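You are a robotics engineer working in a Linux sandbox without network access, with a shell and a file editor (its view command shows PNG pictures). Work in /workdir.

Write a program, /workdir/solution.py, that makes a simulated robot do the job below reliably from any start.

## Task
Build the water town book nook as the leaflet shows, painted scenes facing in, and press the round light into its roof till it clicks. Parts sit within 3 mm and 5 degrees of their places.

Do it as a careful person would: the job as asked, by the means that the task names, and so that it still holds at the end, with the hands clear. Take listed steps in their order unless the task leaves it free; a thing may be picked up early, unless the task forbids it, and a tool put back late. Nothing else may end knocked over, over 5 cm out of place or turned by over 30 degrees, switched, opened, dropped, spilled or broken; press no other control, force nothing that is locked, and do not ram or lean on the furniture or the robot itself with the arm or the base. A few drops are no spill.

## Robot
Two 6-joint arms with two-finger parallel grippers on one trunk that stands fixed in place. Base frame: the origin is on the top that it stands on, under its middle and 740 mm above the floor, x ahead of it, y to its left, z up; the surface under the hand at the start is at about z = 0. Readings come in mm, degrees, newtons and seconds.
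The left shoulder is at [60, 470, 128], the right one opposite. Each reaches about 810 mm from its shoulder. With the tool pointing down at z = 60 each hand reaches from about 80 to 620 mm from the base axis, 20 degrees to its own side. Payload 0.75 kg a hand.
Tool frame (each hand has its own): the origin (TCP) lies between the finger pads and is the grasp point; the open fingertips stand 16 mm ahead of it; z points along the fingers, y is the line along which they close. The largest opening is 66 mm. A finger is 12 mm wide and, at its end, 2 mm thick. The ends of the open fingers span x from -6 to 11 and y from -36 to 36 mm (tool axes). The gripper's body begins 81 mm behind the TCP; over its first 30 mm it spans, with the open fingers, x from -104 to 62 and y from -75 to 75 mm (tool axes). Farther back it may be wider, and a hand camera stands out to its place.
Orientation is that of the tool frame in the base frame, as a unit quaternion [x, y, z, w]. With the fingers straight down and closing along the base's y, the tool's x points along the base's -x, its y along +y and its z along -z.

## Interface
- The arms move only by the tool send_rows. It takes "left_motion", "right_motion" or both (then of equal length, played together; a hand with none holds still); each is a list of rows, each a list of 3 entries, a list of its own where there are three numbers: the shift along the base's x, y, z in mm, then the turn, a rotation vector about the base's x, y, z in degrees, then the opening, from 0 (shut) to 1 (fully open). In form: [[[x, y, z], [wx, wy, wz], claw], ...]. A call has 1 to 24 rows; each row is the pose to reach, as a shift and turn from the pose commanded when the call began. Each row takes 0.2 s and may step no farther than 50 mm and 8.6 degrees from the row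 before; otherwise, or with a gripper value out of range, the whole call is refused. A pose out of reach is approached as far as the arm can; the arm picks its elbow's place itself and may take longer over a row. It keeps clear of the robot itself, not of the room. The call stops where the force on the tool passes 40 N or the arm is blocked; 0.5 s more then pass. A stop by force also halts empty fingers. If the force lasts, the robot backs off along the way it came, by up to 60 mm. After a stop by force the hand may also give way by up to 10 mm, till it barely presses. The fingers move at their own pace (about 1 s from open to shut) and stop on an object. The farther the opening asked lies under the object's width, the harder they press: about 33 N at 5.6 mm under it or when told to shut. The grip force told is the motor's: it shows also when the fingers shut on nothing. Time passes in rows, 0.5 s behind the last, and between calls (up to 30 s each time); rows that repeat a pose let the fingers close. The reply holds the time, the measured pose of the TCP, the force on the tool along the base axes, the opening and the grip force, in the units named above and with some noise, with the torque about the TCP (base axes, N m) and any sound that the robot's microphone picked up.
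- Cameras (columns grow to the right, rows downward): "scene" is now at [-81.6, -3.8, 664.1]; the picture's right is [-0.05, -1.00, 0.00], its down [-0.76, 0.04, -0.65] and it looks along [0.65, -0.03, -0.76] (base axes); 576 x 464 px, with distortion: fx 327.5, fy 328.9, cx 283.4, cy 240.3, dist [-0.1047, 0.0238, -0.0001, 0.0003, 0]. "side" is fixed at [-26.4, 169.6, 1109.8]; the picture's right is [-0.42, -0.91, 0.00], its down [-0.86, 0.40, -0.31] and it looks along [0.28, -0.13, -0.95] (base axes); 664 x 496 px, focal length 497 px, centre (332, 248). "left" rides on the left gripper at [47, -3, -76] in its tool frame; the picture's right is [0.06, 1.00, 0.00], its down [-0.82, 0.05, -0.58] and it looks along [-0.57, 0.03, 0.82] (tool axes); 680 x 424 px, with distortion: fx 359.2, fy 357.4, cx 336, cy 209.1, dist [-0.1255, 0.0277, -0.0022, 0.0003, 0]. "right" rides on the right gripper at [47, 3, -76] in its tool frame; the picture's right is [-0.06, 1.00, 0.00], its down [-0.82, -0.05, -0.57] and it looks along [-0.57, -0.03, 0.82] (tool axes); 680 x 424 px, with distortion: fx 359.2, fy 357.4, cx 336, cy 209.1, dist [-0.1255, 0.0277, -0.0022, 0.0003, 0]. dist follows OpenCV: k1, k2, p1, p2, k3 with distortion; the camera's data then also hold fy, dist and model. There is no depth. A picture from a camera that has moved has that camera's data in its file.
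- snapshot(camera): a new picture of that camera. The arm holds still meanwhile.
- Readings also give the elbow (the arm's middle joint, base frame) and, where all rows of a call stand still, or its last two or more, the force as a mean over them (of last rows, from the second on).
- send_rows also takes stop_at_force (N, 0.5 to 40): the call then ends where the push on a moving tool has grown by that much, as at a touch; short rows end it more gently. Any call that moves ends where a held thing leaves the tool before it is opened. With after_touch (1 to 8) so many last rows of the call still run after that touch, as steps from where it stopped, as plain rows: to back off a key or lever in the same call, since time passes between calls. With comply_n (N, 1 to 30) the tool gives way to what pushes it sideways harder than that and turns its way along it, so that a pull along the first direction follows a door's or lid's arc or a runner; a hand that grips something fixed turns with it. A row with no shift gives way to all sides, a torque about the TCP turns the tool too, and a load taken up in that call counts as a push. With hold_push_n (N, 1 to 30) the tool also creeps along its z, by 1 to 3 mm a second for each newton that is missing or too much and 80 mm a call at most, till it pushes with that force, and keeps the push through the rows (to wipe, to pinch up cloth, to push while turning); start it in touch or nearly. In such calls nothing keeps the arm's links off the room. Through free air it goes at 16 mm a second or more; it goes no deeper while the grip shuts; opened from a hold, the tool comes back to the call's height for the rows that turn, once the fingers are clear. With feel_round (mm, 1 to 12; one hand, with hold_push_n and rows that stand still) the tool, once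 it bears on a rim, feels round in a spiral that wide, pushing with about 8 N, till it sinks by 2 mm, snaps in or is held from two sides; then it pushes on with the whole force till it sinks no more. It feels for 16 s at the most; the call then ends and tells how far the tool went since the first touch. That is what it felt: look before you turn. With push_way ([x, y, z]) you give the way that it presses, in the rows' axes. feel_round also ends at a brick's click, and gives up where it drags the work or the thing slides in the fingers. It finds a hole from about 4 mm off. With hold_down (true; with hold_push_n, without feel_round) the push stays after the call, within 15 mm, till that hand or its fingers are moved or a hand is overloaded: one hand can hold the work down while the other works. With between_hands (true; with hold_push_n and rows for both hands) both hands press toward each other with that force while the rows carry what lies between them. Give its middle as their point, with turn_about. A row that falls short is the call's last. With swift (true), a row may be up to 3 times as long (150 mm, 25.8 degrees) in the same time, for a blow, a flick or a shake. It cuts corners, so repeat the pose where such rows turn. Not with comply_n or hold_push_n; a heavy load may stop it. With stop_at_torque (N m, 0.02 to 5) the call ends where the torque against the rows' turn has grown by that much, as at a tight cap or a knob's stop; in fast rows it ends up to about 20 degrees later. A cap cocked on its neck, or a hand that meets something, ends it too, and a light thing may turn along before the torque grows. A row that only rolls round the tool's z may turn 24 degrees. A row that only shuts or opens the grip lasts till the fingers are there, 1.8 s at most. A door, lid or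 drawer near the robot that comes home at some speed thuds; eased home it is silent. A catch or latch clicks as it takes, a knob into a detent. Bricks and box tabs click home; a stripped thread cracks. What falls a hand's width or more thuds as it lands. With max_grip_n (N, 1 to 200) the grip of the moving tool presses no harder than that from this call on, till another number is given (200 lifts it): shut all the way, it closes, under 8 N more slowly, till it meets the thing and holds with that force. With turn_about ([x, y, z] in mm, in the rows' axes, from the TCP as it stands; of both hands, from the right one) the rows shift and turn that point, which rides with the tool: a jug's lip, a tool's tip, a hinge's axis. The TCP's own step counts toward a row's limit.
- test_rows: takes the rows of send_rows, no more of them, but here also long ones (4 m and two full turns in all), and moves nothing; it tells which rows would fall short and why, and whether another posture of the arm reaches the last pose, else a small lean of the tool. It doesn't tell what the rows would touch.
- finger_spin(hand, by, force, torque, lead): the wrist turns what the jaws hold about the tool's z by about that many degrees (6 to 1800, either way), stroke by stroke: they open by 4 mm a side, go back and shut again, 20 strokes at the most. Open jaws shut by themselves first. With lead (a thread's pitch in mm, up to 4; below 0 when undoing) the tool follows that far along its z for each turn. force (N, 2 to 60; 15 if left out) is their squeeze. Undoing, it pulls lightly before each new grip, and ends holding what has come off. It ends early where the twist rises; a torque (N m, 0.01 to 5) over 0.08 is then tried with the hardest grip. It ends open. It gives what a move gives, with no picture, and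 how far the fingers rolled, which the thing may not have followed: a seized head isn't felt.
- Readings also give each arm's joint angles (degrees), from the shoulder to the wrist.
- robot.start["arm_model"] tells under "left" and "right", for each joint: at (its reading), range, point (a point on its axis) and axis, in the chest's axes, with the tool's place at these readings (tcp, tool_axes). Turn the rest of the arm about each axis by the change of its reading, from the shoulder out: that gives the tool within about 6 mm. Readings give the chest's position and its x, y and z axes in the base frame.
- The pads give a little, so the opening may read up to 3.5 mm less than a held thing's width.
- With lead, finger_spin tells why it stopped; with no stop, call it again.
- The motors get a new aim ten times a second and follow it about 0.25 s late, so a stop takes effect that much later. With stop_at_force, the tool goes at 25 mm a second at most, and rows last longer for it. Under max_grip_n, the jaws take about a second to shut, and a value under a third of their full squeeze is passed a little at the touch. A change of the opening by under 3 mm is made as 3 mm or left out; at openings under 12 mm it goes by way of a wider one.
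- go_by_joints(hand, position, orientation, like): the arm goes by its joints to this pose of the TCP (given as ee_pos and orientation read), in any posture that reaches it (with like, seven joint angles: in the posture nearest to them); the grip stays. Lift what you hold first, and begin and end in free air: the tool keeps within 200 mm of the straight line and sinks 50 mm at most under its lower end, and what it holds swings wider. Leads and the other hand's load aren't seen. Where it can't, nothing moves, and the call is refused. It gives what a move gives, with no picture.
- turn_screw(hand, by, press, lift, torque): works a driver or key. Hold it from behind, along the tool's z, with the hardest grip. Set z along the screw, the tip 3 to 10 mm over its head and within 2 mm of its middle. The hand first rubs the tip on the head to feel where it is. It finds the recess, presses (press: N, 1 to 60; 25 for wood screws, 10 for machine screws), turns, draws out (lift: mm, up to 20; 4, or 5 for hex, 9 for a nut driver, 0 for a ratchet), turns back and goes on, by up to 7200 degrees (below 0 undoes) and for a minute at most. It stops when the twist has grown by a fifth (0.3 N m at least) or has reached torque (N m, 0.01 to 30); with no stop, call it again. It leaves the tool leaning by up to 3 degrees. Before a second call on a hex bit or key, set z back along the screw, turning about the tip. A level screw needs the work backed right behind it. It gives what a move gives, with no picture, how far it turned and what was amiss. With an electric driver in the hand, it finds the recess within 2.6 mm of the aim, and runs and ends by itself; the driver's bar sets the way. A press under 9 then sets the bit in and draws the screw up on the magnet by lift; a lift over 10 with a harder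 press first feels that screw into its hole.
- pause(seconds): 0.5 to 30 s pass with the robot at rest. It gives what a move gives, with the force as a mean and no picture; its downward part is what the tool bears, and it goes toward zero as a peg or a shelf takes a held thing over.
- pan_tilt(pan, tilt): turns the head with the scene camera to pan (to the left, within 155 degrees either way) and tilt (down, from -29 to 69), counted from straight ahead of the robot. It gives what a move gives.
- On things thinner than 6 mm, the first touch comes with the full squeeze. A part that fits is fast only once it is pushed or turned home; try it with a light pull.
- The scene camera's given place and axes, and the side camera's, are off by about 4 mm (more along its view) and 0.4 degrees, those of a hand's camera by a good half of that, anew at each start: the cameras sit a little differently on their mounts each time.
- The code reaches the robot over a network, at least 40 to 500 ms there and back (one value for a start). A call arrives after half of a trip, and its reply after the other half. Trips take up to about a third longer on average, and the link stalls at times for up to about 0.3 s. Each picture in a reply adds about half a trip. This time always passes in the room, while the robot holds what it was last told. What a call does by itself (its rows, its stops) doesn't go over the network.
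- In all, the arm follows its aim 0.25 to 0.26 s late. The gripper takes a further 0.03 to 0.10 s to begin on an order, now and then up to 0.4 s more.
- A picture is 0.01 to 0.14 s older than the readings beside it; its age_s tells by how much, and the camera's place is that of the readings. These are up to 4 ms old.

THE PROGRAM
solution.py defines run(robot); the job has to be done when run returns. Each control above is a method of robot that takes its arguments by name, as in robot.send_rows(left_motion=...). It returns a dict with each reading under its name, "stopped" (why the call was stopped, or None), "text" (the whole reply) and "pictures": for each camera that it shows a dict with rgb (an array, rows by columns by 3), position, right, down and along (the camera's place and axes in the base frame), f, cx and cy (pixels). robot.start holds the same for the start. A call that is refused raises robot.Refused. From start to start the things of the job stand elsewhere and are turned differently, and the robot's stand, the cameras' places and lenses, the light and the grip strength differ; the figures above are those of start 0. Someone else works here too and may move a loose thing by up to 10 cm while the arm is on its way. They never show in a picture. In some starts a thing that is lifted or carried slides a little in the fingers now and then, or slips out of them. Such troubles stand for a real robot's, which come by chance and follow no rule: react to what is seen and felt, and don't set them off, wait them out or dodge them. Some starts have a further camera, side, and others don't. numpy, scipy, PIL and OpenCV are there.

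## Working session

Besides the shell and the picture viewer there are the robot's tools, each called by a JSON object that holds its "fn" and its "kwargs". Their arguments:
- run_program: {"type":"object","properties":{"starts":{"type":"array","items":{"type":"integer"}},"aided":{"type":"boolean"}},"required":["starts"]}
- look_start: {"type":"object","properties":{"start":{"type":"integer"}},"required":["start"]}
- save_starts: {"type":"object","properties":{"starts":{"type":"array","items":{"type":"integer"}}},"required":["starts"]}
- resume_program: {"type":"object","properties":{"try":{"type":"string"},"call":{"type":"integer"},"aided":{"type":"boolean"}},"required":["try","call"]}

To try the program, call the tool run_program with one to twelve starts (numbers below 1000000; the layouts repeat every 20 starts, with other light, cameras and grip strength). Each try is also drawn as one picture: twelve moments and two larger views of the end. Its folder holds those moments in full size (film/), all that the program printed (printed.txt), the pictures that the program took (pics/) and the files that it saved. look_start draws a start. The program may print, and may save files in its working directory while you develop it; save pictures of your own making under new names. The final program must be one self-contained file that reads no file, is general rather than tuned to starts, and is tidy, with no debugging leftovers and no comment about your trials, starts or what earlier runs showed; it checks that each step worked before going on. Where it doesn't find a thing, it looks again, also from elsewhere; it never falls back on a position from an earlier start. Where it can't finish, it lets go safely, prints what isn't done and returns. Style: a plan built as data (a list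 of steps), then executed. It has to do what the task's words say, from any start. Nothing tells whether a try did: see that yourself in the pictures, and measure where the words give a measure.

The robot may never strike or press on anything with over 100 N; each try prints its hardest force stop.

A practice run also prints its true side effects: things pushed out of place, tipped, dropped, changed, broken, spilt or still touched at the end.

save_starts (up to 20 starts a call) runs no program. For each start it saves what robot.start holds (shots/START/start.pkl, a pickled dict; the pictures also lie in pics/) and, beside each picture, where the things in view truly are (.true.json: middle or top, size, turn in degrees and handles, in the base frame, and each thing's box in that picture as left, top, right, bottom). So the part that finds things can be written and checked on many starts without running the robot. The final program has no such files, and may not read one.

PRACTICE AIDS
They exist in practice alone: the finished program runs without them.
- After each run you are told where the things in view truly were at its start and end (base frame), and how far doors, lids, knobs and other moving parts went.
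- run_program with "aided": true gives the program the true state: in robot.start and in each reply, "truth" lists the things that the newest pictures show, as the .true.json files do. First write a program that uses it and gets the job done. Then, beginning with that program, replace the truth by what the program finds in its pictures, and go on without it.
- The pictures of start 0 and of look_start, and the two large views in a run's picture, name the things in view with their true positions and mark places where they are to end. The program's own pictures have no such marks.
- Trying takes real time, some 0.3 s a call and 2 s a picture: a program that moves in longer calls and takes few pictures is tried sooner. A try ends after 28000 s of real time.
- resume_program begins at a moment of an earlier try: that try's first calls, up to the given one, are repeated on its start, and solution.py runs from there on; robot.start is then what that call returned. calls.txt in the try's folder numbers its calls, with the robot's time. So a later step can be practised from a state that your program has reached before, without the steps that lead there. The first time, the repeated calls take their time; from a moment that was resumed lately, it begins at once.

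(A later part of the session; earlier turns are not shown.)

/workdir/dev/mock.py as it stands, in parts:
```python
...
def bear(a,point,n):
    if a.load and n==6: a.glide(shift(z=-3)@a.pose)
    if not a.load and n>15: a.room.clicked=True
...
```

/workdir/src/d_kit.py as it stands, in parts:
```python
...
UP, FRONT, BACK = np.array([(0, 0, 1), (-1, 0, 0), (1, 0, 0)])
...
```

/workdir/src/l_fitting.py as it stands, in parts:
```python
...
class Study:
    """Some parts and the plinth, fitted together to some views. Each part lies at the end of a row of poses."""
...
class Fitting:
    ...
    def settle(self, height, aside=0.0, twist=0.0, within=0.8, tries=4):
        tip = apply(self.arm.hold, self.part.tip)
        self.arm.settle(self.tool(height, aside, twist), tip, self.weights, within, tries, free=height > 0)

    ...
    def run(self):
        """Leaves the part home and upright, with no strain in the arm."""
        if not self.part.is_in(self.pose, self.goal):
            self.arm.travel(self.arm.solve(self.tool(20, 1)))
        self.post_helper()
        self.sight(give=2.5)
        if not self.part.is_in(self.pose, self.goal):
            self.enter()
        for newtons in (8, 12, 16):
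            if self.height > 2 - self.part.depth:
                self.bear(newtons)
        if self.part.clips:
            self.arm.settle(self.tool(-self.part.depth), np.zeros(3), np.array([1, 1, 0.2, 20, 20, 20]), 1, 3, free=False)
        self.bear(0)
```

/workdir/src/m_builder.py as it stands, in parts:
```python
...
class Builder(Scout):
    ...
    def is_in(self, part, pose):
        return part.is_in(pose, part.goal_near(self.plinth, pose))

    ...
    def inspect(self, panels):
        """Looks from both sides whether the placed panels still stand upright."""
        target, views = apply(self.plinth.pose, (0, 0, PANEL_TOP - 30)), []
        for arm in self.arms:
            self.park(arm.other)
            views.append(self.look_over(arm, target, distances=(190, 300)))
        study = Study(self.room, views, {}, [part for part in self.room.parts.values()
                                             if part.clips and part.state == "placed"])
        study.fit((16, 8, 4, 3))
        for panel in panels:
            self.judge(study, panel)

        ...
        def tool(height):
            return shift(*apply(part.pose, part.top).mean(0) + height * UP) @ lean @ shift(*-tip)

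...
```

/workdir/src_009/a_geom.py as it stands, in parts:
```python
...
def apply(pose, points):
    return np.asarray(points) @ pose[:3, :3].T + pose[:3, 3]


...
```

```bash
cd /workdir && cat src/j_skills.py src/k_grips.py; cat dev/mock.py dev/trace.py dev/rec.py dev/e2.py dev/build.py dev/tr.sh dev/ov.py dev/hist.py
```

```text
# ------------------------------------------------------------------ getting to know the robot and the table

PARKED = {"left": np.array([-8, -30, 105, 0, 80, 0]) * DEG, "right": np.array([8, -30, 105, 0, 80, 0]) * DEG}
LARGE_FIRST = ("sky", "green wall", "red wall", "gate", "roof", "leaflet",
               "tree", "pagoda", "bridge", "beam", "light", "lamp", "boat")


def viewpoints(arm, target, distances, elevations, margin, count=2500, obstacles=None):
    """Free postures in which the arm's camera sees a point between its open fingers."""
    low, high = zip((-180, 180), elevations, (-180, 180), (-14, 2), distances)
    about, elevation, roll, aside, distance = RNG.uniform(low, high, (count, 5)).T
    rays = spin("z", about * DEG) @ spin("y", (90 + elevation) * DEG) @ spin("z", roll * DEG)
    cameras = np.tile(np.eye(4), (count, 1, 1))
    cameras[:, :3, :3] = rays @ spin("x", aside * DEG)
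    cameras[:, :3, 3] = target - distance[:, None] * rays[..., 2]
    joints = arm.solve(cameras @ inv(arm.calibration.mount()))
    joints = joints[(joint_room(joints) > 6) & (np.abs(joints[:, 3]) < 100 * DEG)][:count // 10]
    obstacles = arm.room.obstacles(arm) if obstacles is None else obstacles
    return joints[arm.clearance(joints, obstacles, care=margin + 1) > margin]


def effort(start, ends):
    return np.linalg.norm((ends - start) * LEVERS, axis=-1)


def novelty_costs(eyes, earlier):
    """What speaks against each place for a camera, because earlier views were taken near it."""
    return sum(2 * np.exp(-((eyes - view.camera.pose[:3, 3]) ** 2).sum(1) / 150**2) for view in earlier)


class Scout:
    """Moves the cameras about, to calibrate the arms and to find things."""

    def __init__(self, robot):
        self.robot, self.room = robot, Room()
        self.arms = [Arm(robot, hand, self.room) for hand in HANDS]
        self.eyes = Eyes(robot, self.room)
        self.plinth = self.room.plinth

    def park(self, arm):
        if effort(arm.joints, PARKED[arm.hand]) > 60:
            arm.travel(PARKED[arm.hand])

    def nearest_arm(self, point):
        """The arm that is nearer to a point. The other one makes room."""
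        arm = min(self.arms, key=lambda arm: np.linalg.norm(arm.shoulder - point))
        self.park(arm.other)
        return arm

    def go_to_one(self, arm, postures, costs):
        """Goes to the cheapest posture that has a free route."""
        for k in np.argsort(costs)[:4]:
            corners = route(arm, postures[k], arm.margin())
            if corners is not None:
                arm.take_route(corners)
                return
        raise Trouble(f"the {arm.hand} arm finds no place to look from")

    def find_plinth(self):
        for pan, tilt in ((0, 52), (20, 56), (-20, 56), (0, 40)):
            self.robot.pan_tilt(pan=pan, tilt=tilt)
            view = self.eyes.take("scene")
            match, pose = self.eyes.search(self.plinth, [view])
            if match > 0.15:
                self.plinth.pose = shift(*pose[:2, 3], PLINTH_TOP) @ turn("z", heading(pose))
                self.eyes.balance(view)
                return view
        raise Trouble("the plinth is not to be seen")

    def calibrate(self, arm, count, distances):
        """Looks at the plinth from the postures that teach the most."""
        views = []
        for _ in range(2 * count):
            postures = viewpoints(arm, self.plinth.pose[:3, 3], distances, (40, 85), arm.margin() + 5)
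            gain = np.linalg.slogdet(arm.calibration.doubt(postures))[1]
            self.go_to_one(arm, postures, effort(arm.joints, postures) / 350 - gain)
            view = self.eyes.take(arm.hand)
            if self.eyes.orient(view):
                self.eyes.balance(view)
                arm.calibration.learn(view.read, view.camera)
                views.append(view)
                if len(views) == count:
                    self.find_fingers(arm, views)
                    return views
        raise Trouble(f"the {arm.hand} camera does not find the plinth")

    def find_fingers(self, arm, views):
        """Learns from the fingers in its own pictures how the camera sits on the hand."""
        mount = Unknown(MOUNTS[arm.hand], (2, 2, 3), 0.3)
        sights = [Sight(view.picture, [mount], view.fingers, []) for view in views]
        fit(sights, [mount], (24, 12, 5, 3))
        if match_of(sights) > 0.55:
            arm.calibration.mount_seen = (as_six(inv(mount.guess) @ mount.pose),
                                          np.linalg.inv(mount.spread + Calibration.NOISE / 2))
            arm.calibration.learn()

    def in_sight(self, eye, points, without=()):
        """Which points no known thing hides from the eye."""
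        hidden = [shape.hides(inv(pose)[:3, :3] @ eye + inv(pose)[:3, 3], apply(inv(pose), points))
                  for shape, pose in self.room.things(without) if shape is not self.room.board]
        return ~np.any(hidden, axis=0)

    def look_over(self, arm, target, earlier=(), distances=(230, 400)):
        """A view of what is around a point, from above and from another side than the earlier ones."""
        postures = viewpoints(arm, target, distances, (50, 90), arm.margin() + 5)
        eyes = (arm.tool(postures) @ arm.calibration.mount())[:, :3, 3]
        costs = effort(arm.joints, postures) / 500 + novelty_costs(eyes, earlier)
        costs += [4 * np.mean(~self.in_sight(eye, target + circle(25, 20, 6))) for eye in eyes]
        arm.claw = 1.0
        self.go_to_one(arm, postures, costs)
        return self.eyes.take(arm.hand)

    def least_seen(self, views):
        """The point near the board that the views show worst."""
        points = apply(self.plinth.pose, RNG.uniform((-210, -480, -10), (290, 480, -10), (600, 3)))
        leaflet, seen = self.room.parts["leaflet"], np.zeros(len(points))
        for view in views:
            eye = view.camera.pose[:3, 3]
            seen += (view.picture.shows(view.pixels(points)) * self.in_sight(eye, points)
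                     / np.linalg.norm(points - eye, axis=1) ** 2)
        if leaflet.pose is not None:
            seen[leaflet.shape.distances(apply(inv(leaflet.pose), points), 60) < 50] = np.inf
        return points[seen.argmin()]

    def find(self, parts, views, rounds=6):
        """Finds parts on the table, and takes more views while some are missing."""
        self.room.searching = True
        for attempt in range(rounds + 1):
            leads = []
            for part in parts:
                if part.pose is None:
                    match, pose = self.eyes.search(part, views)
                    if match > part.sure:
                        part.pose, part.state = pose, "loose"
                    else:
                        leads.append(apply(pose, part.shape.middle) * (1, 1, 0))
            if not leads or attempt == rounds:
                break
            for target in (leads[attempt % len(leads)], self.least_seen(views)):
                with contextlib.suppress(Trouble):
                    views.append(self.look_over(self.nearest_arm(target), target, views))
        self.room.searching = False

    def survey(self):
        """Calibrates both arms and finds all the parts."""
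        for arm in self.arms:
            arm.restart()
            self.park(arm)
        views = [self.find_plinth()]
        for arm in self.arms:
            views += self.calibrate(arm, 5, (260, 400))
            for x, y in ((520, 200), (220, 200), (300, 420), (540, 420)):
                with contextlib.suppress(Trouble):
                    views.append(self.look_over(arm, np.array([x, y * np.sign(arm.shoulder[1]), 0])))
            self.park(arm)
        self.find([self.room.parts[name] for name in LARGE_FIRST], views)


# ------------------------------------------------------------------ choosing a grip

APPROACH = np.array([shift(z=-back) for back in (0, 8, 22, 50)])
LIFT = 32


def wide(grip):
    """The opening with which the hand comes to a grip."""
    return min(grip.width + 24, FULL_OPENING)


def loose(grip):
    """The opening with which the hand leaves a grip."""
    return max(grip.width + 6, 15)


def awkwardness(arm, tools, opening, obstacles, fine):
    """What speaks against the open hand going straight to or from each pose, and against lifting it there.

    For fine work the elbow should be well bent.
    """
    costs, fingers = np.full(len(tools), np.inf), finger_balls(round(opening))
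    index = np.flatnonzero((tools[:, 2, 2] < -0.15) & (np.abs(tools[:, 2, 1]) < 0.55))
    ways = np.concatenate([tools[index, None] @ APPROACH, shift(z=LIFT) @ tools[index, None]], axis=1)
    joints = arm.solve(ways)
    room = joint_room(joints).min(1)
    keep = (room > 1) & (np.ptp(joints, axis=1).max(1) < 60 * DEG)
    index, ways, joints, room = index[keep], ways[keep, :-1].reshape(-1, 4, 4), joints[keep, :-1], room[keep]
    by_fingers, by_palm = (np.maximum(clear.reshape(-1, len(APPROACH)).min(1), 1e-9) for clear in (
        clearance(obstacles, carry(ways, fingers), fingers[:, 3], 8),
        arm.clearance(joints.reshape(-1, 6), obstacles, 20, PALM_BALLS)))
    costs[index] = (2 / by_fingers + 6 / by_palm + (9 / room) ** 2 + fine * (32 * DEG / joints[:, 0, 2]) ** 4 * 2
                    + (np.arccos(np.clip(-tools[index, 2, 2], -1, 1)) / (50 * DEG)) ** 2)
    return np.where(costs < 12, costs, np.inf)


def free_spots(room, part, count=60):
    """Poses on clear and level ground in which a part can be left: lying as it does, or upright if it is squat."""
    rests = [frame(part.pose[:3, :3])] * bool(abs(part.pose[2, 2]) < 0.5) + [np.eye(4)] * bool(part.shape.half[2] < 30)
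    points, spots = cover(part.shape), []
    for (x, y, about), rest in zip(RNG.uniform((150, -330, -180), (520, 420, 180), (1500, 3)), itertools.cycle(rests)):
        pose = room.put_down(part.shape, shift(x, y) @ turn("z", about) @ rest @ shift(*-part.shape.middle))
        around = apply(pose, points)
        floor = room.floor(around[:, None] + circle(15, 0, 4))
        level = floor.min() == floor.max() < PLINTH_TOP
        if level and all(shape.distances(apply(inv(place), around + 12 * UP), 30).min()
                         > (10 if shape is room.board else 28) for shape, place in room.things([part])):
            spots.append(pose)
            if len(spots) == count:
                break
    return spots


@dataclass
class Move:
    """One way of carrying a part: to where it belongs, or to where it can be taken better."""
    cost: float
    arm: Arm
    grip: Grip
    tool: np.ndarray  # in the part's frame
    target: np.ndarray  # of the part
    final: bool


def best_move(room, part, goals, arms, spots=(), haste=0.0):
    """The first of the moves that bring a part to one of its goals most easily, maybe by way of spots; or None."""
    poses, options = [part.pose, *goals, *spots], []
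    final = (0 < np.arange(len(poses))) & (np.arange(len(poses)) <= len(goals))
    for arm, grip in itertools.product(arms, part.grips):
        tools, penalties = map(np.array, zip(*grip.poses()))
        shut, obstacles = finger_balls(round(grip.width + 3)), room.obstacles(arm, [part])
        depths = part.shape.depths(carry(tools, shut).reshape(-1, 3)).min(1).reshape(len(tools), -1)
        table = np.array([awkwardness(arm, pose @ tools, loose(grip) if last else wide(grip),
                                      obstacles + [(part.shape, pose)], last) for pose, last in zip(poses, final)])
        table += np.where((depths > shut[:, 3]).all(1), penalties / 2, np.inf)
        table[0] += haste * np.nan_to_num(effort(arm.joints, arm.solve(part.pose @ tools @ APPROACH[-1])))
        options += [(arm, grip, tool, costs) for tool, costs in zip(tools, table.T) if np.isfinite(costs).sum() > 1]
    if not options:
        return None
    table, places = np.array([option[3] for option in options]), np.array(poses)[:, :3, 3]
    steps = np.array([(table + table[:, [k]]).min(0) for k in range(len(poses))])
    steps += np.linalg.norm(places[:, None] - places, axis=-1) / 400
    steps[final] = np.inf
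    weights = np.where(final, 1, 0.4)
    onward = dijkstra((weights * steps + ~final).T, indices=np.flatnonzero(final), min_only=True)
    totals = (weights * steps[0] + ~final + onward)[1:]
    if np.isinf(totals.min()):
        return None
    target = 1 + totals.argmin()
    arm, grip, tool, _ = options[(table[:, 0] + table[:, target]).argmin()]
    return Move(totals.min(), arm, grip, tool, poses[target], final[target])
# kinematic mock: no vision, perfect joints. usage: mock.py layouts...
exec(open('/workdir/dev/g1.py').read().split("if __name__")[0])
import traceback
class Mock:
    class Refused(Exception): pass
    def __init__(s,k):
        s.start=pickle.load(open(f'/workdir/shots/{k}/start.pkl','rb')); s.rep=dict(s.start,stopped=None); s.clock=0; s.calls=0; s.pics=0
        s.aim={h:reading(s.start,h) for h in HANDS}; s.log=[]; s.q={h:solve_joints(SHOULDERS[h],s.aim[h]) for h in HANDS}
    def put(s,h,aim):
        q=solve_joints(SHOULDERS[h],aim)
        if np.isnan(q).any(): print('OUT OF REACH',h); return
        w=weight_on_joints(q); c=q+DROOP*w; f=FRICTION+DRAG*abs(w); s.q[h]=np.clip(s.q[h],c-f,c+f)
        P=chain(SHOULDERS[h],s.q[h])[3]
        s.rep[h+'_ee_pos']=P[:3,3]; s.rep[h+'_orientation']=Rotation.from_matrix(P[:3,:3]).as_quat()
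    def send_rows(s,**kw):
        s.calls+=1
        for h in HANDS:
            if h+'_motion' in kw:
                rows=kw[h+'_motion']; A=s.aim[h]; s.clock+=.2*len(rows)+.8
                for d,w,c in rows: s.aim[h]=frame(Rotation.from_rotvec(w,degrees=True).as_matrix()@A[:3,:3],A[:3,3]+d); s.put(h,s.aim[h])
                s.rep[h+'_gripper_width']=max(66*c,s.width if c==0 else 0)
        return s.rep
    def go_by_joints(s,hand,position,orientation,like=None): s.aim[hand]=frame(Rotation.from_quat(orientation).as_matrix(),position); s.put(hand,s.aim[hand]); return s.rep
    def pause(s,seconds): s.clock+=seconds; return s.rep
    def pan_tilt(s,**k): return s.rep
    def snapshot(s,camera): s.pics+=1; return {'pictures':{camera:s.start['pictures'][camera]}}
def fit(sights,unknowns,reaches=0):
    for s in sights: s.match,s.length=.9,500
    return 1
Eyes.orient=lambda s,v: (setattr(v.camera,'spread',Calibration.NOISE),True)[1]
Eyes.balance=lambda s,v: None
_pm=Builder.plan_move
def pm(b,part):
    r=m=_pm(b,part); b.robot.width=m.grip.width; print(' %s:%s%d%s'%(part.name[:3],m.arm.hand[0],round(np.arccos(-m.tool[2,2])/DEG),'' if m.final else '>'),end='',flush=True); return r
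Builder.plan_move=pm
Eyes.roll=lambda s,part,pose,*a: pose
_ph=Fitting.post_helper
def ph(f,*a):
    _ph(f,*a); e=(f.helper.pose@f.helper.calibration.mount())[:3,3]-apply(f.goal,f.part.tip); print('(%.0f,%.0f)'%(np.arctan2(e[1],e[0])/DEG,np.arctan2(e[2],np.hypot(*e[:2]))/DEG),end='',flush=True)
Fitting.post_helper=ph
def bear(a,point,n):
    if a.load and n==6: a.glide(shift(z=-3)@a.pose)
    if not a.load and n>15: a.room.clicked=True
Arm.bear=bear
for k in map(int,sys.argv[1:]):
    W=world(k).room.parts; rob=Mock(k); b=Builder(rob); rob.b=b; t=time.time(); print(k,end='')
    Eyes.search=lambda s,part,views:(.9,W[part.name].pose if W[part.name].pose is not None else shift(355,397,3))
    try:
        b.survey()
        for step in PLAN:
            if not b.do(step,4):
                print(' !!FAILED',step.part); p=b.room.parts[step.part]; p.pose=p.goals(b.plinth)[0]; p.state='placed'
                for a in b.arms: a.load=None
        b.finish()
    except Exception: print(traceback.format_exc()[-900:])
    print(' | clock',round(rob.clock),'calls',rob.calls,'pics',rob.pics,'cpu',round(time.time()-t))
NAMES={'plinth':'nook plinth','leaflet':'book nook leaflet','tree':'willow tree','pagoda':'red pagoda','bridge':'arched bridge','boat':'canal boat','lamp':'lamp post','sky':'night sky panel','green wall':'green side wall','red wall':'red side wall','gate':'moon gate panel','beam':'lantern beam','roof':'nook roof','light':'round light'}
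# dev-only tracing: overlays and short notes
def _closeup(sights, centre, span, box=330):
    s0 = sights[0]; p = s0.picture; im = np.ascontiguousarray((255 * np.clip(p.rgb / 255., 0, 1) ** .7).astype(np.uint8)[:, :, ::-1])
    cam = links_of(s0.camera)[0]; q = apply(inv(cam), centre); c = p.pixels(q); z = box / (span * p.focal / np.linalg.norm(q))
    f = -1 if cam[2, 1] > 0 else 1
    M = np.array([[f * z, 0, box / 2 - f * z * c[0]], [0, f * z, box / 2 - f * z * c[1]]]); out = cv2.warpAffine(im, M, (box, box), flags=cv2.INTER_CUBIC)
    for s in sights:
        e = s.edges(1500)
        if not len(e): continue
        o, st = e.evidence(p, 3); good = (st * np.exp(-.5 * o**2)).max(1)
        for u, g in zip(e.pixels @ M[:, :2].T + M[:, 2], good): cv2.circle(out, (int(round(u[0])), int(round(u[1]))), 0, (0, 255, 0) if g > .25 else (255, 0, 255), -1)
    return out
TR = {'n': 0, 'log': open('trace.txt', 'w'), 'b': None}
def note(*a, loud=False):
    b = TR['b']; t = ' '.join(str(x) for x in a)
    TR['log'].write('%4d %6.1f %s\n' % (len(b.robot.log), b.robot.clock, t)); TR['log'].flush()
    if loud: print(t)
def _wrap(cls, name, after=None, before=None):
    f = getattr(cls, name)
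    def g(self, *a, **k):
        if before: before(self, *a, **k)
        try: r = f(self, *a, **k)
        except Trouble as e:
            if not getattr(e, 'noted', 0): note('TROUBLE in', name, e); e.noted = 1
            raise
        if after: after(self, r, *a, **k)
        return r
    setattr(cls, name, g)
def _six(s): return '%s %s' % (s[:3].round(1), (s[3:] / DEG).round(1))
def _save(ims, label):
    TR['n'] += 1; im = np.hstack(ims); cv2.putText(im, '%d %s' % (TR['n'], label), (3, 14), 0, .45, (0, 255, 255), 1); cv2.imwrite('o%03d.jpg' % TR['n'], im)
def _truth(st, part):
    T = {t['name']: t for e in TR['b'].robot.log[-3:] for t in e[2].get('truth', [])}; t = T.get(NAMES[part.name]); p = T.get('nook plinth')
    if not (t and p): return ''
    mine = inv(st.plinth.pose) @ st.pose(part)
    return 'ERR %s %.0f' % ((apply(mine, part.shape.middle) - np.array(t['centre']) + p['centre'] + (0, 0, 11)).round(1), (heading(mine) - t['yaw'] + p['yaw'] + 45) % 90 - 45)
def _lean(st, s): return (apply(inv(st.plinth.pose @ s.place) @ st.pose(s), s.top) - s.top).mean(0)[0].round(1).item()
def _study(st, r, *a, **k):
    part = next(iter(st.links)); pose = st.pose(part); centre = (apply(pose, part.tip) + apply(pose, part.shape.middle)) / 2
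    if part is st.plinth: centre = centre + 100 * UP
    m = [st.match([part]), st.match([st.plinth] + st.seats)]; pics = list(dict.fromkeys(s.picture for s in st.sights))
    _save([_closeup([s for s in st.sights if s.picture is p], centre, 60 + 1.7 * part.shape.radius) for p in pics], '%s %.2f %.2f' % (part.name, *m))
    g = st.goal(part); cams = list(dict.fromkeys(s.camera[0] for s in st.sights)); R = st.plinth.pose[:3, :3].T
    note('  study o%d' % TR['n'], np.round(m, 2), 'tip', (R @ (apply(pose, part.tip) - apply(g, part.tip))).round(1), (R @ as_six(pose @ inv(g))[3:] / DEG).round(1), _truth(st, part),
         'slip', *[_six(as_six(u.pose)) for u in st.links[part] if isinstance(u, Unknown) and u not in cams][:1], 'cam', [np.linalg.norm(as_six(inv(c.guess) @ c.pose)[:3]).round(1).item() for c in cams],
         *(['lean', [_lean(st, s) for s in st.seats]] if st.seats else []))
def _locate(b, part, views, *a, **k):
    try: _loc(b, part, views, *a, **k)
    finally:
        v = views[-1]; _save([_closeup([v.sight(part.shape, [part.pose])], apply(part.pose, part.shape.middle), 40 + 2 * part.shape.radius)], '%s %.2f' % (part.name, TR['match']))
        note('  locate o%d' % TR['n'], round(TR['match'], 2), _six(as_six(inv(TR['p']) @ part.pose)))
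_loc, Builder.locate, _mo = Builder.locate, _locate, match_of
def match_of(s): TR['match'] = _mo(s); return TR['match']
def _force(a): return np.array(TR['b'].robot.log[-1][2][a.hand + '_wrist_force'])
_wrap(Study, 'fit', _study)
_wrap(Builder, 'locate', None, lambda b, part, *a, **k: TR.update(p=part.pose))
_wrap(Arm, 'steer', lambda a, r, goal, point, w, *x: note('    steer', a.hand[0], _six(TR['m']), '->', _six(a.miss(goal, apply(a.pose, TR['pt']))), 'F', _force(a)),
      lambda a, goal, point, w, *x: TR.update(m=a.miss(goal, point), pt=apply(inv(a.pose), point)))
_wrap(Arm, 'bear', lambda a, r, point, n, **k: note('    bear', n, 'moved', (apply(a.pose, TR['pt']) - point).round(1), (as_six(a.pose @ inv(TR['p0']))[3:] / DEG).round(1), 'F', _force(a), 'w', a.opening),
      lambda a, point, n, **k: TR.update(pt=apply(inv(a.pose), point), p0=a.pose))
_wrap(Arm, 'open_to', lambda a, r, w: note('    open', a.hand[0], w, '->', a.opening))
_wrap(Builder, 'plan_move', lambda b, m, part: note('move', part.name, m.arm.hand, 'cost %.1f' % m.cost, 'lean', round(np.arccos(-m.tool[2, 2]) / DEG), 'final' if m.final else m.target[:3, 3].round()))
def _post(f, r, *a):
    e = apply(inv(f.scout.plinth.pose), (f.helper.pose @ f.helper.calibration.mount())[:3, 3]) - apply(inv(f.scout.plinth.pose) @ f.goal, f.part.tip)
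    note('  helper az %.0f el %.0f d %.0f' % (np.arctan2(e[1], e[0]) / DEG, np.arctan2(e[2], np.hypot(*e[:2])) / DEG, np.linalg.norm(e)))
_wrap(Fitting, 'post_helper', _post)
_wrap(Fitting, 'dive', lambda f, r, twist: note('  DIVE', f.part.name, twist, r, 'q3 %.0f' % (f.arm.joints[2] / DEG)))
_wrap(Builder, 'judge', lambda b, r, st, part: note('CHECK', part.name, part.state, _six(as_six(inv(st.goal(part)) @ st.pose(part))), loud=part.state != 'placed'))
_wrap(Scout, 'find', lambda b, r, parts, views, **k: note('found', len(views), 'views; missing', [p.name for p in parts if p.pose is None]))
_wrap(Eyes, 'roll', lambda e, r, part, pose, views, d: (_save([_closeup([v.sight(part.shape, [r], part.foot)], apply(r, (0, 0, 10)), 45) for v in views], 'roll'), note('  roll o%d' % TR['n'], round(heading(inv(pose) @ r), 1))))
for _n in ('take', 'let_go', 'lay_down', 'recover', 'find_again', 'read_roll', 'advance', 'inspect', 'press', 'check'): _wrap(Builder, _n, None, lambda *a, _n=_n, **k: note(' ', _n))
_wrap(Fitting, 'run')
def save_state(b, name):
    pickle.dump({'calls': len(b.robot.log) - 1, 'gains': b.eyes.gains, 'parts': {n: (p.pose, p.state) for n, p in b.room.parts.items()},
                 'arms': {a.hand: dict(cal=(a.calibration.values, a.calibration.spread, a.calibration.seen, a.calibration.mount_seen), aim=a.aim, trim=a.trim, claw=a.claw) for a in b.arms}}, open('state_%s.pkl' % name.replace(' ', '_'), 'wb'))
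import pickle, time, traceback
np.set_printoptions(suppress=True, linewidth=200, precision=2)
class Recorder:
    def __init__(s, robot):
        s._r = robot; s.Refused = robot.Refused; s.start = robot.start; s.log = [('start', {}, s._pack(robot.start), {})]; s.note = {}; s.clock = 0
    def _pack(s, rep):
        rep = dict(rep)
        rep['pictures'] = {k: dict(v, rgb=cv2.imencode('.png', v['rgb'])[1]) for k, v in rep.get('pictures', {}).items()}
        return rep
    def __getattr__(s, name):
        def call(**kw):
            try: rep = getattr(s._r, name)(**kw)
            except s.Refused as e:
                s.log.append((name, kw, {'refused': str(e)}, {})); print('REFUSED', name, e); raise
            s.clock = rep.get('clock', s.clock)
            odd = {k: v for k, v in rep.items() if v and not k.startswith(('left', 'right', 'chest', 'head')) and k not in ('text', 'clock', 'truth', 'pictures')}
            if odd and 'note' in globals(): note('    REPLY', name, odd)
            s.log.append((name, kw, s._pack(rep), {h: a.aim.copy() for h, a in s.note.items()}))
            return rep
        return call
def recorded(job):
    def run(robot):
        if type(robot).__name__ == 'Replay': return job(robot)
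        rec = Recorder(robot); t = time.process_time()
        try: job(rec)
        except Exception: print(traceback.format_exc()[-1500:])
        finally: pickle.dump(rec.log, open('log.pkl', 'wb')); print('calls', len(rec.log), 'clock', rec.clock, 'cpu', round(time.process_time() - t))
    return run
@recorded
def run(robot):
    b = Builder(robot); robot.note = b.room.arms; TR['b'] = b
    b.survey()
    for step in PLAN:
        save_state(b, step.part)
        if not b.do(step):
            note('FAILED', step.part, loud=True); b.finish()
            if step.onto or b.room.parts[step.part].clips: break
    b.finish()
import sys,glob
def source(files=None):
    return ''.join(open(f).read() for f in sorted(glob.glob('/workdir/src/*.py'))).rstrip('\n')+'\n'
if __name__=='__main__':
    s=source()
    for f in sys.argv[1:]: s+='\n\n'+open('/workdir/dev/'+f+'.py').read()
    open('/workdir/solution.py','w').write(s); compile(s,'solution.py','exec'); print(len(s.split('\n')),'lines')
#!/bin/bash
# tr.sh run fromclock toclock [steer]  : filtered trace
awk -v a=$2 -v b=$3 '$2>=a && $2<=b' /workdir/runs/$1/trace.txt | if [ -z "$4" ]; then grep -v "steer\|open \|  advance\|   take\|let_go\|  insert\|helper doubts"; else cat; fi | sed 's/  */ /g; s/\[ /[/g; s/ \]/]/g' | cut -c1-170
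import sys,cv2,numpy as np
# ov.py run:n,n,n run:n ... -> v/a.png (rows packed to 1320 px)
tiles=[]
for a in sys.argv[1:]:
    run,ns=a.split(':')
    for n in ns.split(','):
        im=cv2.imread(f'/workdir/runs/{run}/o{int(n):03d}.jpg'); tiles+=[im[:,k:k+330] for k in range(0,im.shape[1],330)]
sys.path.insert(0,'/workdir/dev'); from sheet import sheet
sheet(tiles,4,'/workdir/v/a.png')
import sys,pickle
# hist.py run [name-substring]: changes of the true poses over a run
L=pickle.load(open(f'/workdir/runs/{sys.argv[1]}/log.pkl','rb')); last={}; clock=0
for i,(n,kw,rep,_) in enumerate(L):
    clock=rep.get('clock',clock)
    for t in rep.get('truth',[]):
        if len(sys.argv)>2 and not any(a in t['name'] for a in sys.argv[2:]): continue
        v=[*t['centre'],t['yaw'],t['tilt']]
        if t['name'] in last and max(abs(a-b) for a,b in zip(v,last[t['name']]))>2: print(i,round(clock),t['name'],[int(a) for a in v])
        if t['name'] not in last or max(abs(a-b) for a,b in zip(v,last[t['name']]))>2: last[t['name']]=v
```

```bash
cd /workdir && python - <<'E'
import re
p='src/l_fitting.py'; s=open(p).read()
old=s[s.index("        if self.part.clips:\n            self.arm.settle(self.tool(-self.part.depth), np.zeros(3)"):s.index("        self.bear(0)")]
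new='''        if self.part.clips:
            middle = apply(self.arm.hold, self.part.shape.middle + 25 * UP)
            self.arm.settle(self.tool(-self.part.depth), middle, np.array([1, 1, 0.2, 70, 70, 40]), 0.9, 3, free=False)
'''
s=s.replace(old,new); open(p,'w').write(s)
p='src/m_builder.py'; s=open(p).read()
s=s.replace('''        study = Study(self.room, views, {}, [part for part in self.room.parts.values()
                                             if part.clips and part.state == "placed"])
''','''        study = Study(self.room, views, {}, [part for part in self.room.parts.values()
                                             if part.clips and self.is_in(part, part.pose)])
''')
open(p,'w').write(s)
E
export OMP_NUM_THREADS=1 OPENBLAS_NUM_THREADS=1; (python dev/mock.py 2 11 16 0 > /tmp/m1.txt 2>&1 &) ; python dev/mock.py 19 18 5 > /tmp/m2.txt 2>&1; sleep 30; cat /tmp/m1.txt /tmp/m2.txt
```

```text
2 tre:r90> tre:r70(100,34)(57,60) pag:l30(-51,59)(151,42) bri:r10(130,40)(68,30) boa:r0(63,21)(141,23) lam:r20(78,52)(104,26) sky:l30(-126,49)(-46,51) gre:l10(-110,47)(-144,32) red:r10(139,52)(62,61) gat:l20(-146,60)(-120,60) bea:r10(146,42)(67,26) roo:r10(96,39)(141,35) lig:l30(-65,51)(-121,37) | clock 1074 calls 357 pics 164 cpu 31
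11tree: no hand can take the tree where it lies
tree: no hand can take the tree where it lies
tree: no hand can take the tree where it lies
tree: no hand can take the tree where it lies
 !!FAILED tree
 pag:l30(-68,58)(-134,56) bri:r10(128,40)(70,34) boa:l10(-75,32)(-113,37) lam:r20(100,39)(51,33) sky:l30(-139,64)(-63,40) gre:l10(-93,51)(-154,38) red:r10(155,49)(120,35) gat:l20(-150,65)(-112,42) bea:r10(56,39)(142,22) roo:r10(72,32)(35,25) lig:l30(-88,48)(-130,57) | clock 999 calls 328 pics 155 cpu 58
16 tre:l100> tre:l50(-79,50)(-123,29) pag:l40(-68,55)(-90,25) bri:l10(-108,24)(-65,18) boa:l90> boa:l45> boa:l0(-69,32)(-115,25) lam:l0(-105,41)(-30,32) sky:l10(-172,60)(-124,62) gre:l10(-124,49)(-60,63) red:r20(68,64)(141,34) gat:l10(-146,57)(-128,25) bea:r30(119,47)(107,27) roo:r30(95,31)(56,49) lig:l10(-100,30)(-58,33) | clock 1229 calls 400 pics 168 cpu 36
0 tre:r110> tre:l50(-62,60)(-27,33) pag:l30(-124,60)(151,45) bri:r10(72,27)(149,26) boa:l1019 tre:l50(-89,54)(-28,37) pag:l30(-49,57)(-117,46) bri:r10(70,29)(144,36) boa:l10(-63,42)(-117,24) lam:r20(106,30)(57,44) sky:l30(-116,57)(-44,50) gre:l10(-94,47)(-152,43) red:r10(145,51)(65,59) gat:l20(-121,55)(-163,41) bea:r10(139,45)(106,19) roo:r10(80,40)(136,30) lig:l30(-83,39)(-48,14) | clock 1044 calls 343 pics 160 cpu 28
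18 tre:l100> tre:l50(-89,66)(-54,33) pag:r20(131,48)(164,52) bri:r10(76,30)(139,34)boat: no hand can take the boat where it lies
boat: no hand can take the boat where it lies
boat: no hand can take the boat where it lies
boat: no hand can take the boat where it lies
 !!FAILED boat
 lam:r20(81,24)(108,48) sky:l30(-113,58)(155,26) gre:l10(-131,43)(-135,42) red:r10(149,51)(118,34) gat:l20(-127,60)(-146,28) bea:r20(44,36)(104,20) roo:r10(103,27)(44,38) lig:l30(-74,40)(-132,32) | clock 1017 calls 337 pics 153 cpu 49
5 tre:l90> tre:r40(69,61)(90,32) pag:l30(-139,60)(-40,39) bri:r10(65,37)(143,35) boa:l10(-92,28)(-50,42) lam:r20(72,26)(75,57) sky:l30(-167,62)(-64,29) gre:l10(-133,38)(-108,59) red:r10(79,57)(155,31) gat:l20(-179,55)(-130,61) bea:r10(64,52)(114,21) roo:r10(92,29)(35,31) lig:l30(-75,49)(-29,20) | clock 1130 calls 371 pics 164 cpu 32
```

```bash
cd /workdir && cat /tmp/m1.txt | tail -2; python dev/build.py rec trace e2
```

```text
16 tre:l100> tre:l50(-79,50)(-123,29) pag:l40(-68,55)(-90,25) bri:l10(-108,24)(-65,18) boa:l90> boa:l45> boa:l0(-69,32)(-115,25) lam:l0(-105,41)(-30,32) sky:l10(-172,60)(-124,62) gre:l10(-124,49)(-60,63) red:r20(68,64)(141,34) gat:l10(-146,57)(-128,25) bea:r30(119,47)(107,27) roo:r30(95,31)(56,49) lig:l10(-100,30)(-58,33) | clock 1229 calls 400 pics 168 cpu 36
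0 tre:r110> tre:l50(-62,60)(-27,33) pag:l30(-124,60)(151,45) bri:r10(72,27)(149,26) boa:l10(-72,25)(-109,29) lam:r20(101,25)(57,41) sky:l30(-137,55)(-74,41) gre:l10(-157,44)(-94,45) red:r10(149,37)(137,50) gat:l20(-133,55)(-159,52) bea:r10(30,43)2307 lines
```

{"fn": "run_program", "kwargs": {"starts": [1,2,5,6,7,8], "aided": true}}

```text
start 1: the program ran to its end; ended at 1794 s after 957 calls; force stops 0; side effects: none; picture: runs/011_start1/film.png
truly, at the start (base frame, mm): red pagoda middle [392.0, 271.0, 59.0], turned -80.0 degrees; willow tree middle [613.0, 444.0, 18.0], turned 24.0 degrees; lamp post middle [255.0, 100.0, 48.0], turned -90.0 degrees; canal boat middle [200.0, 322.0, 19.0], turned -156.0 degrees; arched bridge middle [227.0, -195.0, 28.0], turned -174.0 degrees; night sky panel middle [475.0, 100.0, 91.0], turned -90.0 degrees; moon gate panel middle [475.0, 250.0, 91.0], turned -90.0 degrees; green side wall middle [350.0, 350.0, 91.0], turned -90.0 degrees; red side wall middle [360.0, -420.0, 91.0], turned 90.0 degrees; lantern beam middle [463.0, -193.0, 31.0], turned -145.0 degrees; nook roof middle [330.0, -325.0, 23.0], turned -90.0 degrees; round light middle [319.0, 294.0, 22.0], turned 174.0 degrees; nook plinth middle [320.0, -35.0, 20.0], turned -90.0 degrees; nook kit board middle [360.0, -35.0, 28.0], turned -90.0 degrees; book nook leaflet middle [625.0, -235.0, 133.0], turned -90.0 degrees
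truly, at the end (base frame, mm): red pagoda middle [372.0, -62.0, 67.0], turned 179.0 degrees; willow tree middle [367.0, -9.0, 65.0], turned 0.0 degrees; lamp post middle [274.0, -66.0, 56.0], turned 180.0 degrees; canal boat middle [280.0, -31.0, 36.0], turned 90.0 degrees; arched bridge middle [323.0, -34.0, 40.0], turned 90.0 degrees; night sky panel middle [397.0, -34.0, 99.0], turned -90.0 degrees; moon gate panel middle [241.0, -34.0, 99.0], turned -90.0 degrees; green side wall middle [319.0, 15.0, 99.0], turned -90.0 degrees; red side wall middle [319.0, -85.0, 99.0], turned 90.0 degrees; lantern beam middle [317.0, -13.0, 70.0], turned 4.0 degrees; nook roof middle [318.0, -35.0, 185.0], turned -90.0 degrees; round light middle [318.0, -35.0, 198.0], turned -110.0 degrees; book nook leaflet middle [625.0, -235.0, 133.0], turned -90.0 degrees
truly, parts that move: door lever turns from 0 (shut) to 40 (open) degrees: -0 at the start, -0 to -0 on the way, -0 at the end
red wall: the cameras do not make out the held red wall
beam: the cameras do not make out the held beam
CHECK green wall loose [ 0. -0.  0.] [ 0.   0.8 -0.1]
green wall: the cameras do not make out the held green wall
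calls 958 clock 1793.9 cpu 100

start 2: the program ran to its end; ended at 1522 s after 728 calls; force stops 0; side effects: none; picture: runs/011_start2/film.png
truly, at the start (base frame, mm): red pagoda middle [425.0, 85.0, 59.0], turned 135.0 degrees; willow tree middle [440.0, -68.0, 27.0], turned -10.0 degrees; lamp post middle [255.0, 100.0, 48.0], turned -90.0 degrees; canal boat middle [144.0, -139.0, 19.0], turned -116.0 degrees; arched bridge middle [206.0, -211.0, 28.0], turned -102.0 degrees; night sky panel middle [475.0, 100.0, 91.0], turned -90.0 degrees; moon gate panel middle [475.0, 250.0, 91.0], turned -90.0 degrees; green side wall middle [350.0, 350.0, 91.0], turned -90.0 degrees; red side wall middle [360.0, -420.0, 91.0], turned 90.0 degrees; lantern beam middle [478.0, -176.0, 31.0], turned -109.0 degrees; nook roof middle [330.0, -325.0, 23.0], turned -90.0 degrees; round light middle [429.0, 271.0, 22.0], turned -111.0 degrees; nook plinth middle [320.0, -35.0, 20.0], turned -90.0 degrees; nook kit board middle [360.0, -35.0, 28.0], turned -90.0 degrees; book nook leaflet middle [625.0, -235.0, 133.0], turned -90.0 degrees
truly, at the end (base frame, mm): red pagoda middle [372.0, -62.0, 67.0], turned 90.0 degrees; lamp post middle [274.0, -66.0, 56.0], turned -180.0 degrees; canal boat middle [280.0, -31.0, 36.0], turned -90.0 degrees; arched bridge middle [324.0, -35.0, 40.0], turned 90.0 degrees; night sky panel middle [397.0, -34.0, 99.0], turned -90.0 degrees; moon gate panel middle [241.0, -35.0, 99.0], turned -90.0 degrees; green side wall middle [319.0, 16.0, 99.0], turned -90.0 degrees; red side wall middle [319.0, -85.0, 99.0], turned 90.0 degrees; lantern beam middle [319.0, -34.0, 159.0], turned -90.0 degrees; nook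 roof middle [318.0, -34.0, 185.0], turned -90.0 degrees; round light middle [318.0, -34.0, 198.0], turned -19.0 degrees; book nook leaflet middle [625.0, -235.0, 133.0], turned -90.0 degrees
gate: the cameras do not make out the held gate
CHECK gate loose [-0.1  0.  -2.6] [0.3 0.1 0.6]
calls 729 clock 1522.0 cpu 70

start 5: the program ran to its end; ended at 1629 s after 843 calls; force stops 0; side effects: none; picture: runs/011_start5/film.png
truly, at the start (base frame, mm): red pagoda middle [408.0, 114.0, 59.0], turned 1.0 degrees; willow tree middle [360.0, 282.0, 27.0], turned 46.0 degrees; lamp post middle [255.0, 100.0, 48.0], turned -90.0 degrees; canal boat middle [102.0, 96.0, 19.0], turned 99.0 degrees; arched bridge middle [219.0, -213.0, 28.0], turned 21.0 degrees; night sky panel middle [475.0, 100.0, 91.0], turned -90.0 degrees; moon gate panel middle [475.0, 250.0, 91.0], turned -90.0 degrees; green side wall middle [350.0, 350.0, 91.0], turned -90.0 degrees; red side wall middle [360.0, -420.0, 91.0], turned 90.0 degrees; lantern beam middle [392.0, -178.0, 31.0], turned -105.0 degrees; nook roof middle [330.0, -325.0, 23.0], turned -90.0 degrees; round light middle [359.0, 205.0, 22.0], turned 172.0 degrees; nook plinth middle [320.0, -35.0, 20.0], turned -90.0 degrees; nook kit board middle [360.0, -35.0, 28.0], turned -90.0 degrees; book nook leaflet middle [625.0, -235.0, 133.0], turned -90.0 degrees
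truly, at the end (base frame, mm): red pagoda middle [371.0, -61.0, 67.0], turned -90.0 degrees; willow tree middle [366.0, -8.0, 65.0], turned 0.0 degrees; lamp post middle [273.0, -65.0, 56.0], turned 180.0 degrees; canal boat middle [279.0, -30.0, 36.0], turned -90.0 degrees; arched bridge middle [323.0, -34.0, 40.0], turned -90.0 degrees; night sky panel middle [397.0, -34.0, 99.0], turned -90.0 degrees; moon gate panel middle [241.0, -34.0, 99.0], turned -90.0 degrees; green side wall middle [319.0, 16.0, 99.0], turned -90.0 degrees; red side wall middle [319.0, -84.0, 99.0], turned 90.0 degrees; lantern beam middle [318.0, -34.0, 159.0], turned -90.0 degrees; nook roof middle [318.0, -34.0, 185.0], turned -90.0 degrees; round light middle [318.0, -34.0, 198.0], turned -125.0 degrees; book nook leaflet middle [625.0, -235.0, 133.0], turned -90.0 degrees
tree: the tree is not where it was
CHECK sky loose [0.1 0.5 0.1] [-0.1  2.4  0. ]
roof: the cameras do not make out the held roof
calls 844 clock 1629.1 cpu 85

start 6: the program ran to its end; ended at 1466 s after 750 calls; force stops 0; side effects: none; picture: runs/011_start6/film.png
truly, at the start (base frame, mm): red pagoda middle [408.0, 188.0, 59.0], turned -96.0 degrees; willow tree middle [365.0, 300.0, 27.0], turned 28.0 degrees; lamp post middle [255.0, 100.0, 48.0], turned -90.0 degrees; canal boat middle [202.0, 211.0, 19.0], turned -117.0 degrees; arched bridge middle [202.0, -193.0, 23.0], turned 85.0 degrees; night sky panel middle [475.0, 100.0, 91.0], turned -90.0 degrees; moon gate panel middle [475.0, 250.0, 91.0], turned -90.0 degrees; green side wall middle [350.0, 350.0, 91.0], turned -90.0 degrees; red side wall middle [360.0, -420.0, 91.0], turned 90.0 degrees; lantern beam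 middle [357.0, -477.0, 22.0], turned -153.0 degrees; nook roof middle [330.0, -325.0, 23.0], turned -90.0 degrees; round light middle [506.0, 340.0, 22.0], turned 5.0 degrees; nook plinth middle [320.0, -35.0, 20.0], turned -90.0 degrees; nook kit board middle [360.0, -35.0, 28.0], turned -90.0 degrees; book nook leaflet middle [626.0, -240.0, 133.0], turned -89.0 degrees
truly, at the end (base frame, mm): red pagoda middle [372.0, -62.0, 67.0], turned 180.0 degrees; willow tree middle [368.0, -8.0, 65.0], turned 90.0 degrees; lamp post middle [274.0, -65.0, 56.0], turned 180.0 degrees; canal boat middle [280.0, -30.0, 36.0], turned 91.0 degrees; arched bridge middle [325.0, -34.0, 40.0], turned 90.0 degrees; night sky panel middle [398.0, -34.0, 99.0], turned -90.0 degrees; moon gate panel middle [242.0, -34.0, 99.0], turned -90.0 degrees; green side wall middle [320.0, 16.0, 99.0], turned -90.0 degrees; red side wall middle [320.0, -84.0, 99.0], turned 90.0 degrees; lantern beam middle [320.0, -34.0, 159.0], turned -90.0 degrees; nook roof middle [319.0, -34.0, 185.0], turned -90.0 degrees; round light middle [319.0, -34.0, 198.0], turned 15.0 degrees; book nook leaflet middle [626.0, -240.0, 133.0], turned -89.0 degrees
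CHECK sky loose [ 0.  -0.3  0. ] [-0.   2.5 -0. ]
calls 751 clock 1466.1 cpu 81

start 7: the program ran to its end; ended at 1487 s after 759 calls; force stops 0; side effects: none; picture: runs/011_start7/film.png
truly, at the start (base frame, mm): red pagoda middle [302.0, 291.0, 59.0], turned 51.0 degrees; willow tree middle [390.0, 216.0, 27.0], turned 95.0 degrees; lamp post middle [255.0, 100.0, 48.0], turned -90.0 degrees; canal boat middle [85.0, 80.0, 19.0], turned -68.0 degrees; arched bridge middle [184.0, -224.0, 28.0], turned -180.0 degrees; night sky panel middle [475.0, 100.0, 91.0], turned -90.0 degrees; moon gate panel middle [475.0, 250.0, 91.0], turned -90.0 degrees; green side wall middle [350.0, 350.0, 91.0], turned -90.0 degrees; red side wall middle [360.0, -420.0, 91.0], turned 90.0 degrees; lantern beam middle [323.0, -371.0, 31.0], turned -157.0 degrees; nook roof middle [440.0, -201.0, 23.0], turned 1.0 degrees; round light middle [293.0, 174.0, 22.0], turned 108.0 degrees; nook plinth middle [320.0, -35.0, 20.0], turned -90.0 degrees; nook kit board middle [360.0, -35.0, 28.0], turned -90.0 degrees; book nook leaflet middle [625.0, -235.0, 133.0], turned -90.0 degrees
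truly, at the end (base frame, mm): red pagoda middle [372.0, -61.0, 67.0], turned -91.0 degrees; willow tree middle [367.0, -8.0, 65.0], turned 90.0 degrees; lamp post middle [274.0, -65.0, 56.0], turned 179.0 degrees; canal boat middle [280.0, -30.0, 36.0], turned 90.0 degrees; arched bridge middle [324.0, -34.0, 40.0], turned 90.0 degrees; night sky panel middle [398.0, -34.0, 99.0], turned -90.0 degrees; moon gate panel middle [242.0, -34.0, 99.0], turned -90.0 degrees; green side wall middle [320.0, 16.0, 99.0], turned -90.0 degrees; red side wall middle [320.0, -84.0, 99.0], turned 90.0 degrees; lantern beam middle [319.0, -34.0, 159.0], turned -90.0 degrees; nook roof middle [319.0, -33.0, 185.0], turned 90.0 degrees; round light middle [319.0, -33.0, 198.0], turned -161.0 degrees; book nook leaflet middle [625.0, -235.0, 133.0], turned -90.0 degrees
CHECK sky loose [0.  0.1 0. ] [0.1 2.6 0. ]
calls 760 clock 1486.5 cpu 73

start 8: the program ran to its end; ended at 1804 s after 706 calls; force stops 0; side effects: nook sky is still touched; picture: runs/011_start8/film.png
truly, at the start (base frame, mm): red pagoda middle [368.0, 129.0, 59.0], turned -70.0 degrees; willow tree middle [398.0, 266.0, 27.0], turned -167.0 degrees; lamp post middle [255.0, 150.0, 48.0], turned -90.0 degrees; canal boat middle [203.0, 345.0, 19.0], turned -180.0 degrees; arched bridge middle [203.0, -182.0, 28.0], turned -7.0 degrees; night sky panel middle [475.0, 150.0, 91.0], turned -90.0 degrees; moon gate panel middle [475.0, 300.0, 91.0], turned -90.0 degrees; green side wall middle [350.0, 400.0, 91.0], turned -90.0 degrees; red side wall middle [360.0, -370.0, 91.0], turned 90.0 degrees; lantern beam middle [340.0, -460.0, 22.0], turned -30.0 degrees; nook roof middle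 [330.0, -275.0, 23.0], turned -90.0 degrees; round light middle [321.0, 285.0, 22.0], turned -36.0 degrees; nook plinth middle [320.0, 15.0, 20.0], turned -90.0 degrees; nook kit board middle [360.0, 15.0, 28.0], turned -90.0 degrees; book nook leaflet middle [625.0, -185.0, 133.0], turned -90.0 degrees
truly, at the end (base frame, mm): red pagoda middle [332.0, -70.0, 24.0], turned 102.0 degrees; willow tree middle [366.0, 40.0, 65.0], turned -90.0 degrees; lamp post middle [273.0, -17.0, 56.0], turned -180.0 degrees; canal boat middle [279.0, 18.0, 36.0], turned 90.0 degrees; arched bridge middle [323.0, 14.0, 40.0], turned -90.0 degrees; night sky panel middle [393.0, 15.0, 113.0], turned -90.0 degrees; moon gate panel middle [475.0, 300.0, 91.0], turned -90.0 degrees; green side wall middle [350.0, 400.0, 91.0], turned -90.0 degrees; red side wall middle [360.0, -370.0, 91.0], turned 90.0 degrees; lantern beam middle [340.0, -460.0, 22.0], turned -30.0 degrees; nook roof middle [330.0, -275.0, 23.0], turned -90.0 degrees; round light middle [321.0, 285.0, 22.0], turned -36.0 degrees; nook kit board middle [360.0, 15.0, 28.0], turned -90.0 degrees; nook plinth middle [319.0, 14.0, 20.0], turned -90.0 degrees; book nook leaflet middle [625.0, -185.0, 133.0], turned -90.0 degrees
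truly, parts that move: door lever turns from 0 (shut) to 40 (open) degrees: -0 at the start, -0 to -0 on the way, -0 at the end
pagoda: the pagoda is not to be seen in its place
pagoda: the pagoda is not to be found
pagoda: the pagoda is not to be found
pagoda: the pagoda is not to be found
pagoda: the pagoda is not to be found
pagoda: the pagoda is not to be found
pagoda: the pagoda is not to be found
FAILED pagoda
sky: the left arm cannot go straight there
sky: the left arm finds no free way
sky: the left arm finds no free way
sky: the left arm finds no free way
sky: the left arm finds no free way
sky: the left arm finds no free way
sky: the left arm finds no free way
  r = _umath_linalg.det(a, signature=signature)
   if part and (self.is_in(part, arm.pose @ arm.hold) or not self.move.grip.fills(arm.opening)):
                 ~~~~~~~~~~^^^^^^^^^^^^^^^^^^^^^^^^^^^
  File "solution.py", line 1926, in is_in
    return part.is_in(pose, part.goal_near(self.plinth, pose))
                            ~~~~~~~~~~~~~~^^^^^^^^^^^^^^^^^^^
  File "solution.py", line 484, in goal_near
    goal = min(self.goals(plinth), key=lambda goal: gap(goal, pose)[1])
  File "solution.py", line 484, in <lambda>
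    goal = min(self.goals(plinth), key=lambda goal: gap(goal, pose)[1])
                                                    ~~~^^^^^^^^^^^^
  File "solution.py", line 81, in gap
    six = as_six(inv(a) @ b)
  File "solution.py", line 76, in as_six
    return np.r_[pose[:3, 3], Rotation.from_matrix(pose[:3, :3]).as_rotvec()]
                              ~~~~~~~~~~~~~~~~~~~~^^^^^^^^^^^^^^
  File "scipy/spatial/transform/_rotation.pyx", line 1159, in scipy.spatial.transform._rotation.Rotation.from_matrix
    u, s, vh = gufunc(a, signature=signature)
               ~~~~~~^^^^^^^^^^^^^^^^^^^^^^^^
    raise LinAlgError("SVD did not converge")
numpy.linalg.LinAlgError: SVD did not converge

calls 707 clock 1804.0 cpu 121
```

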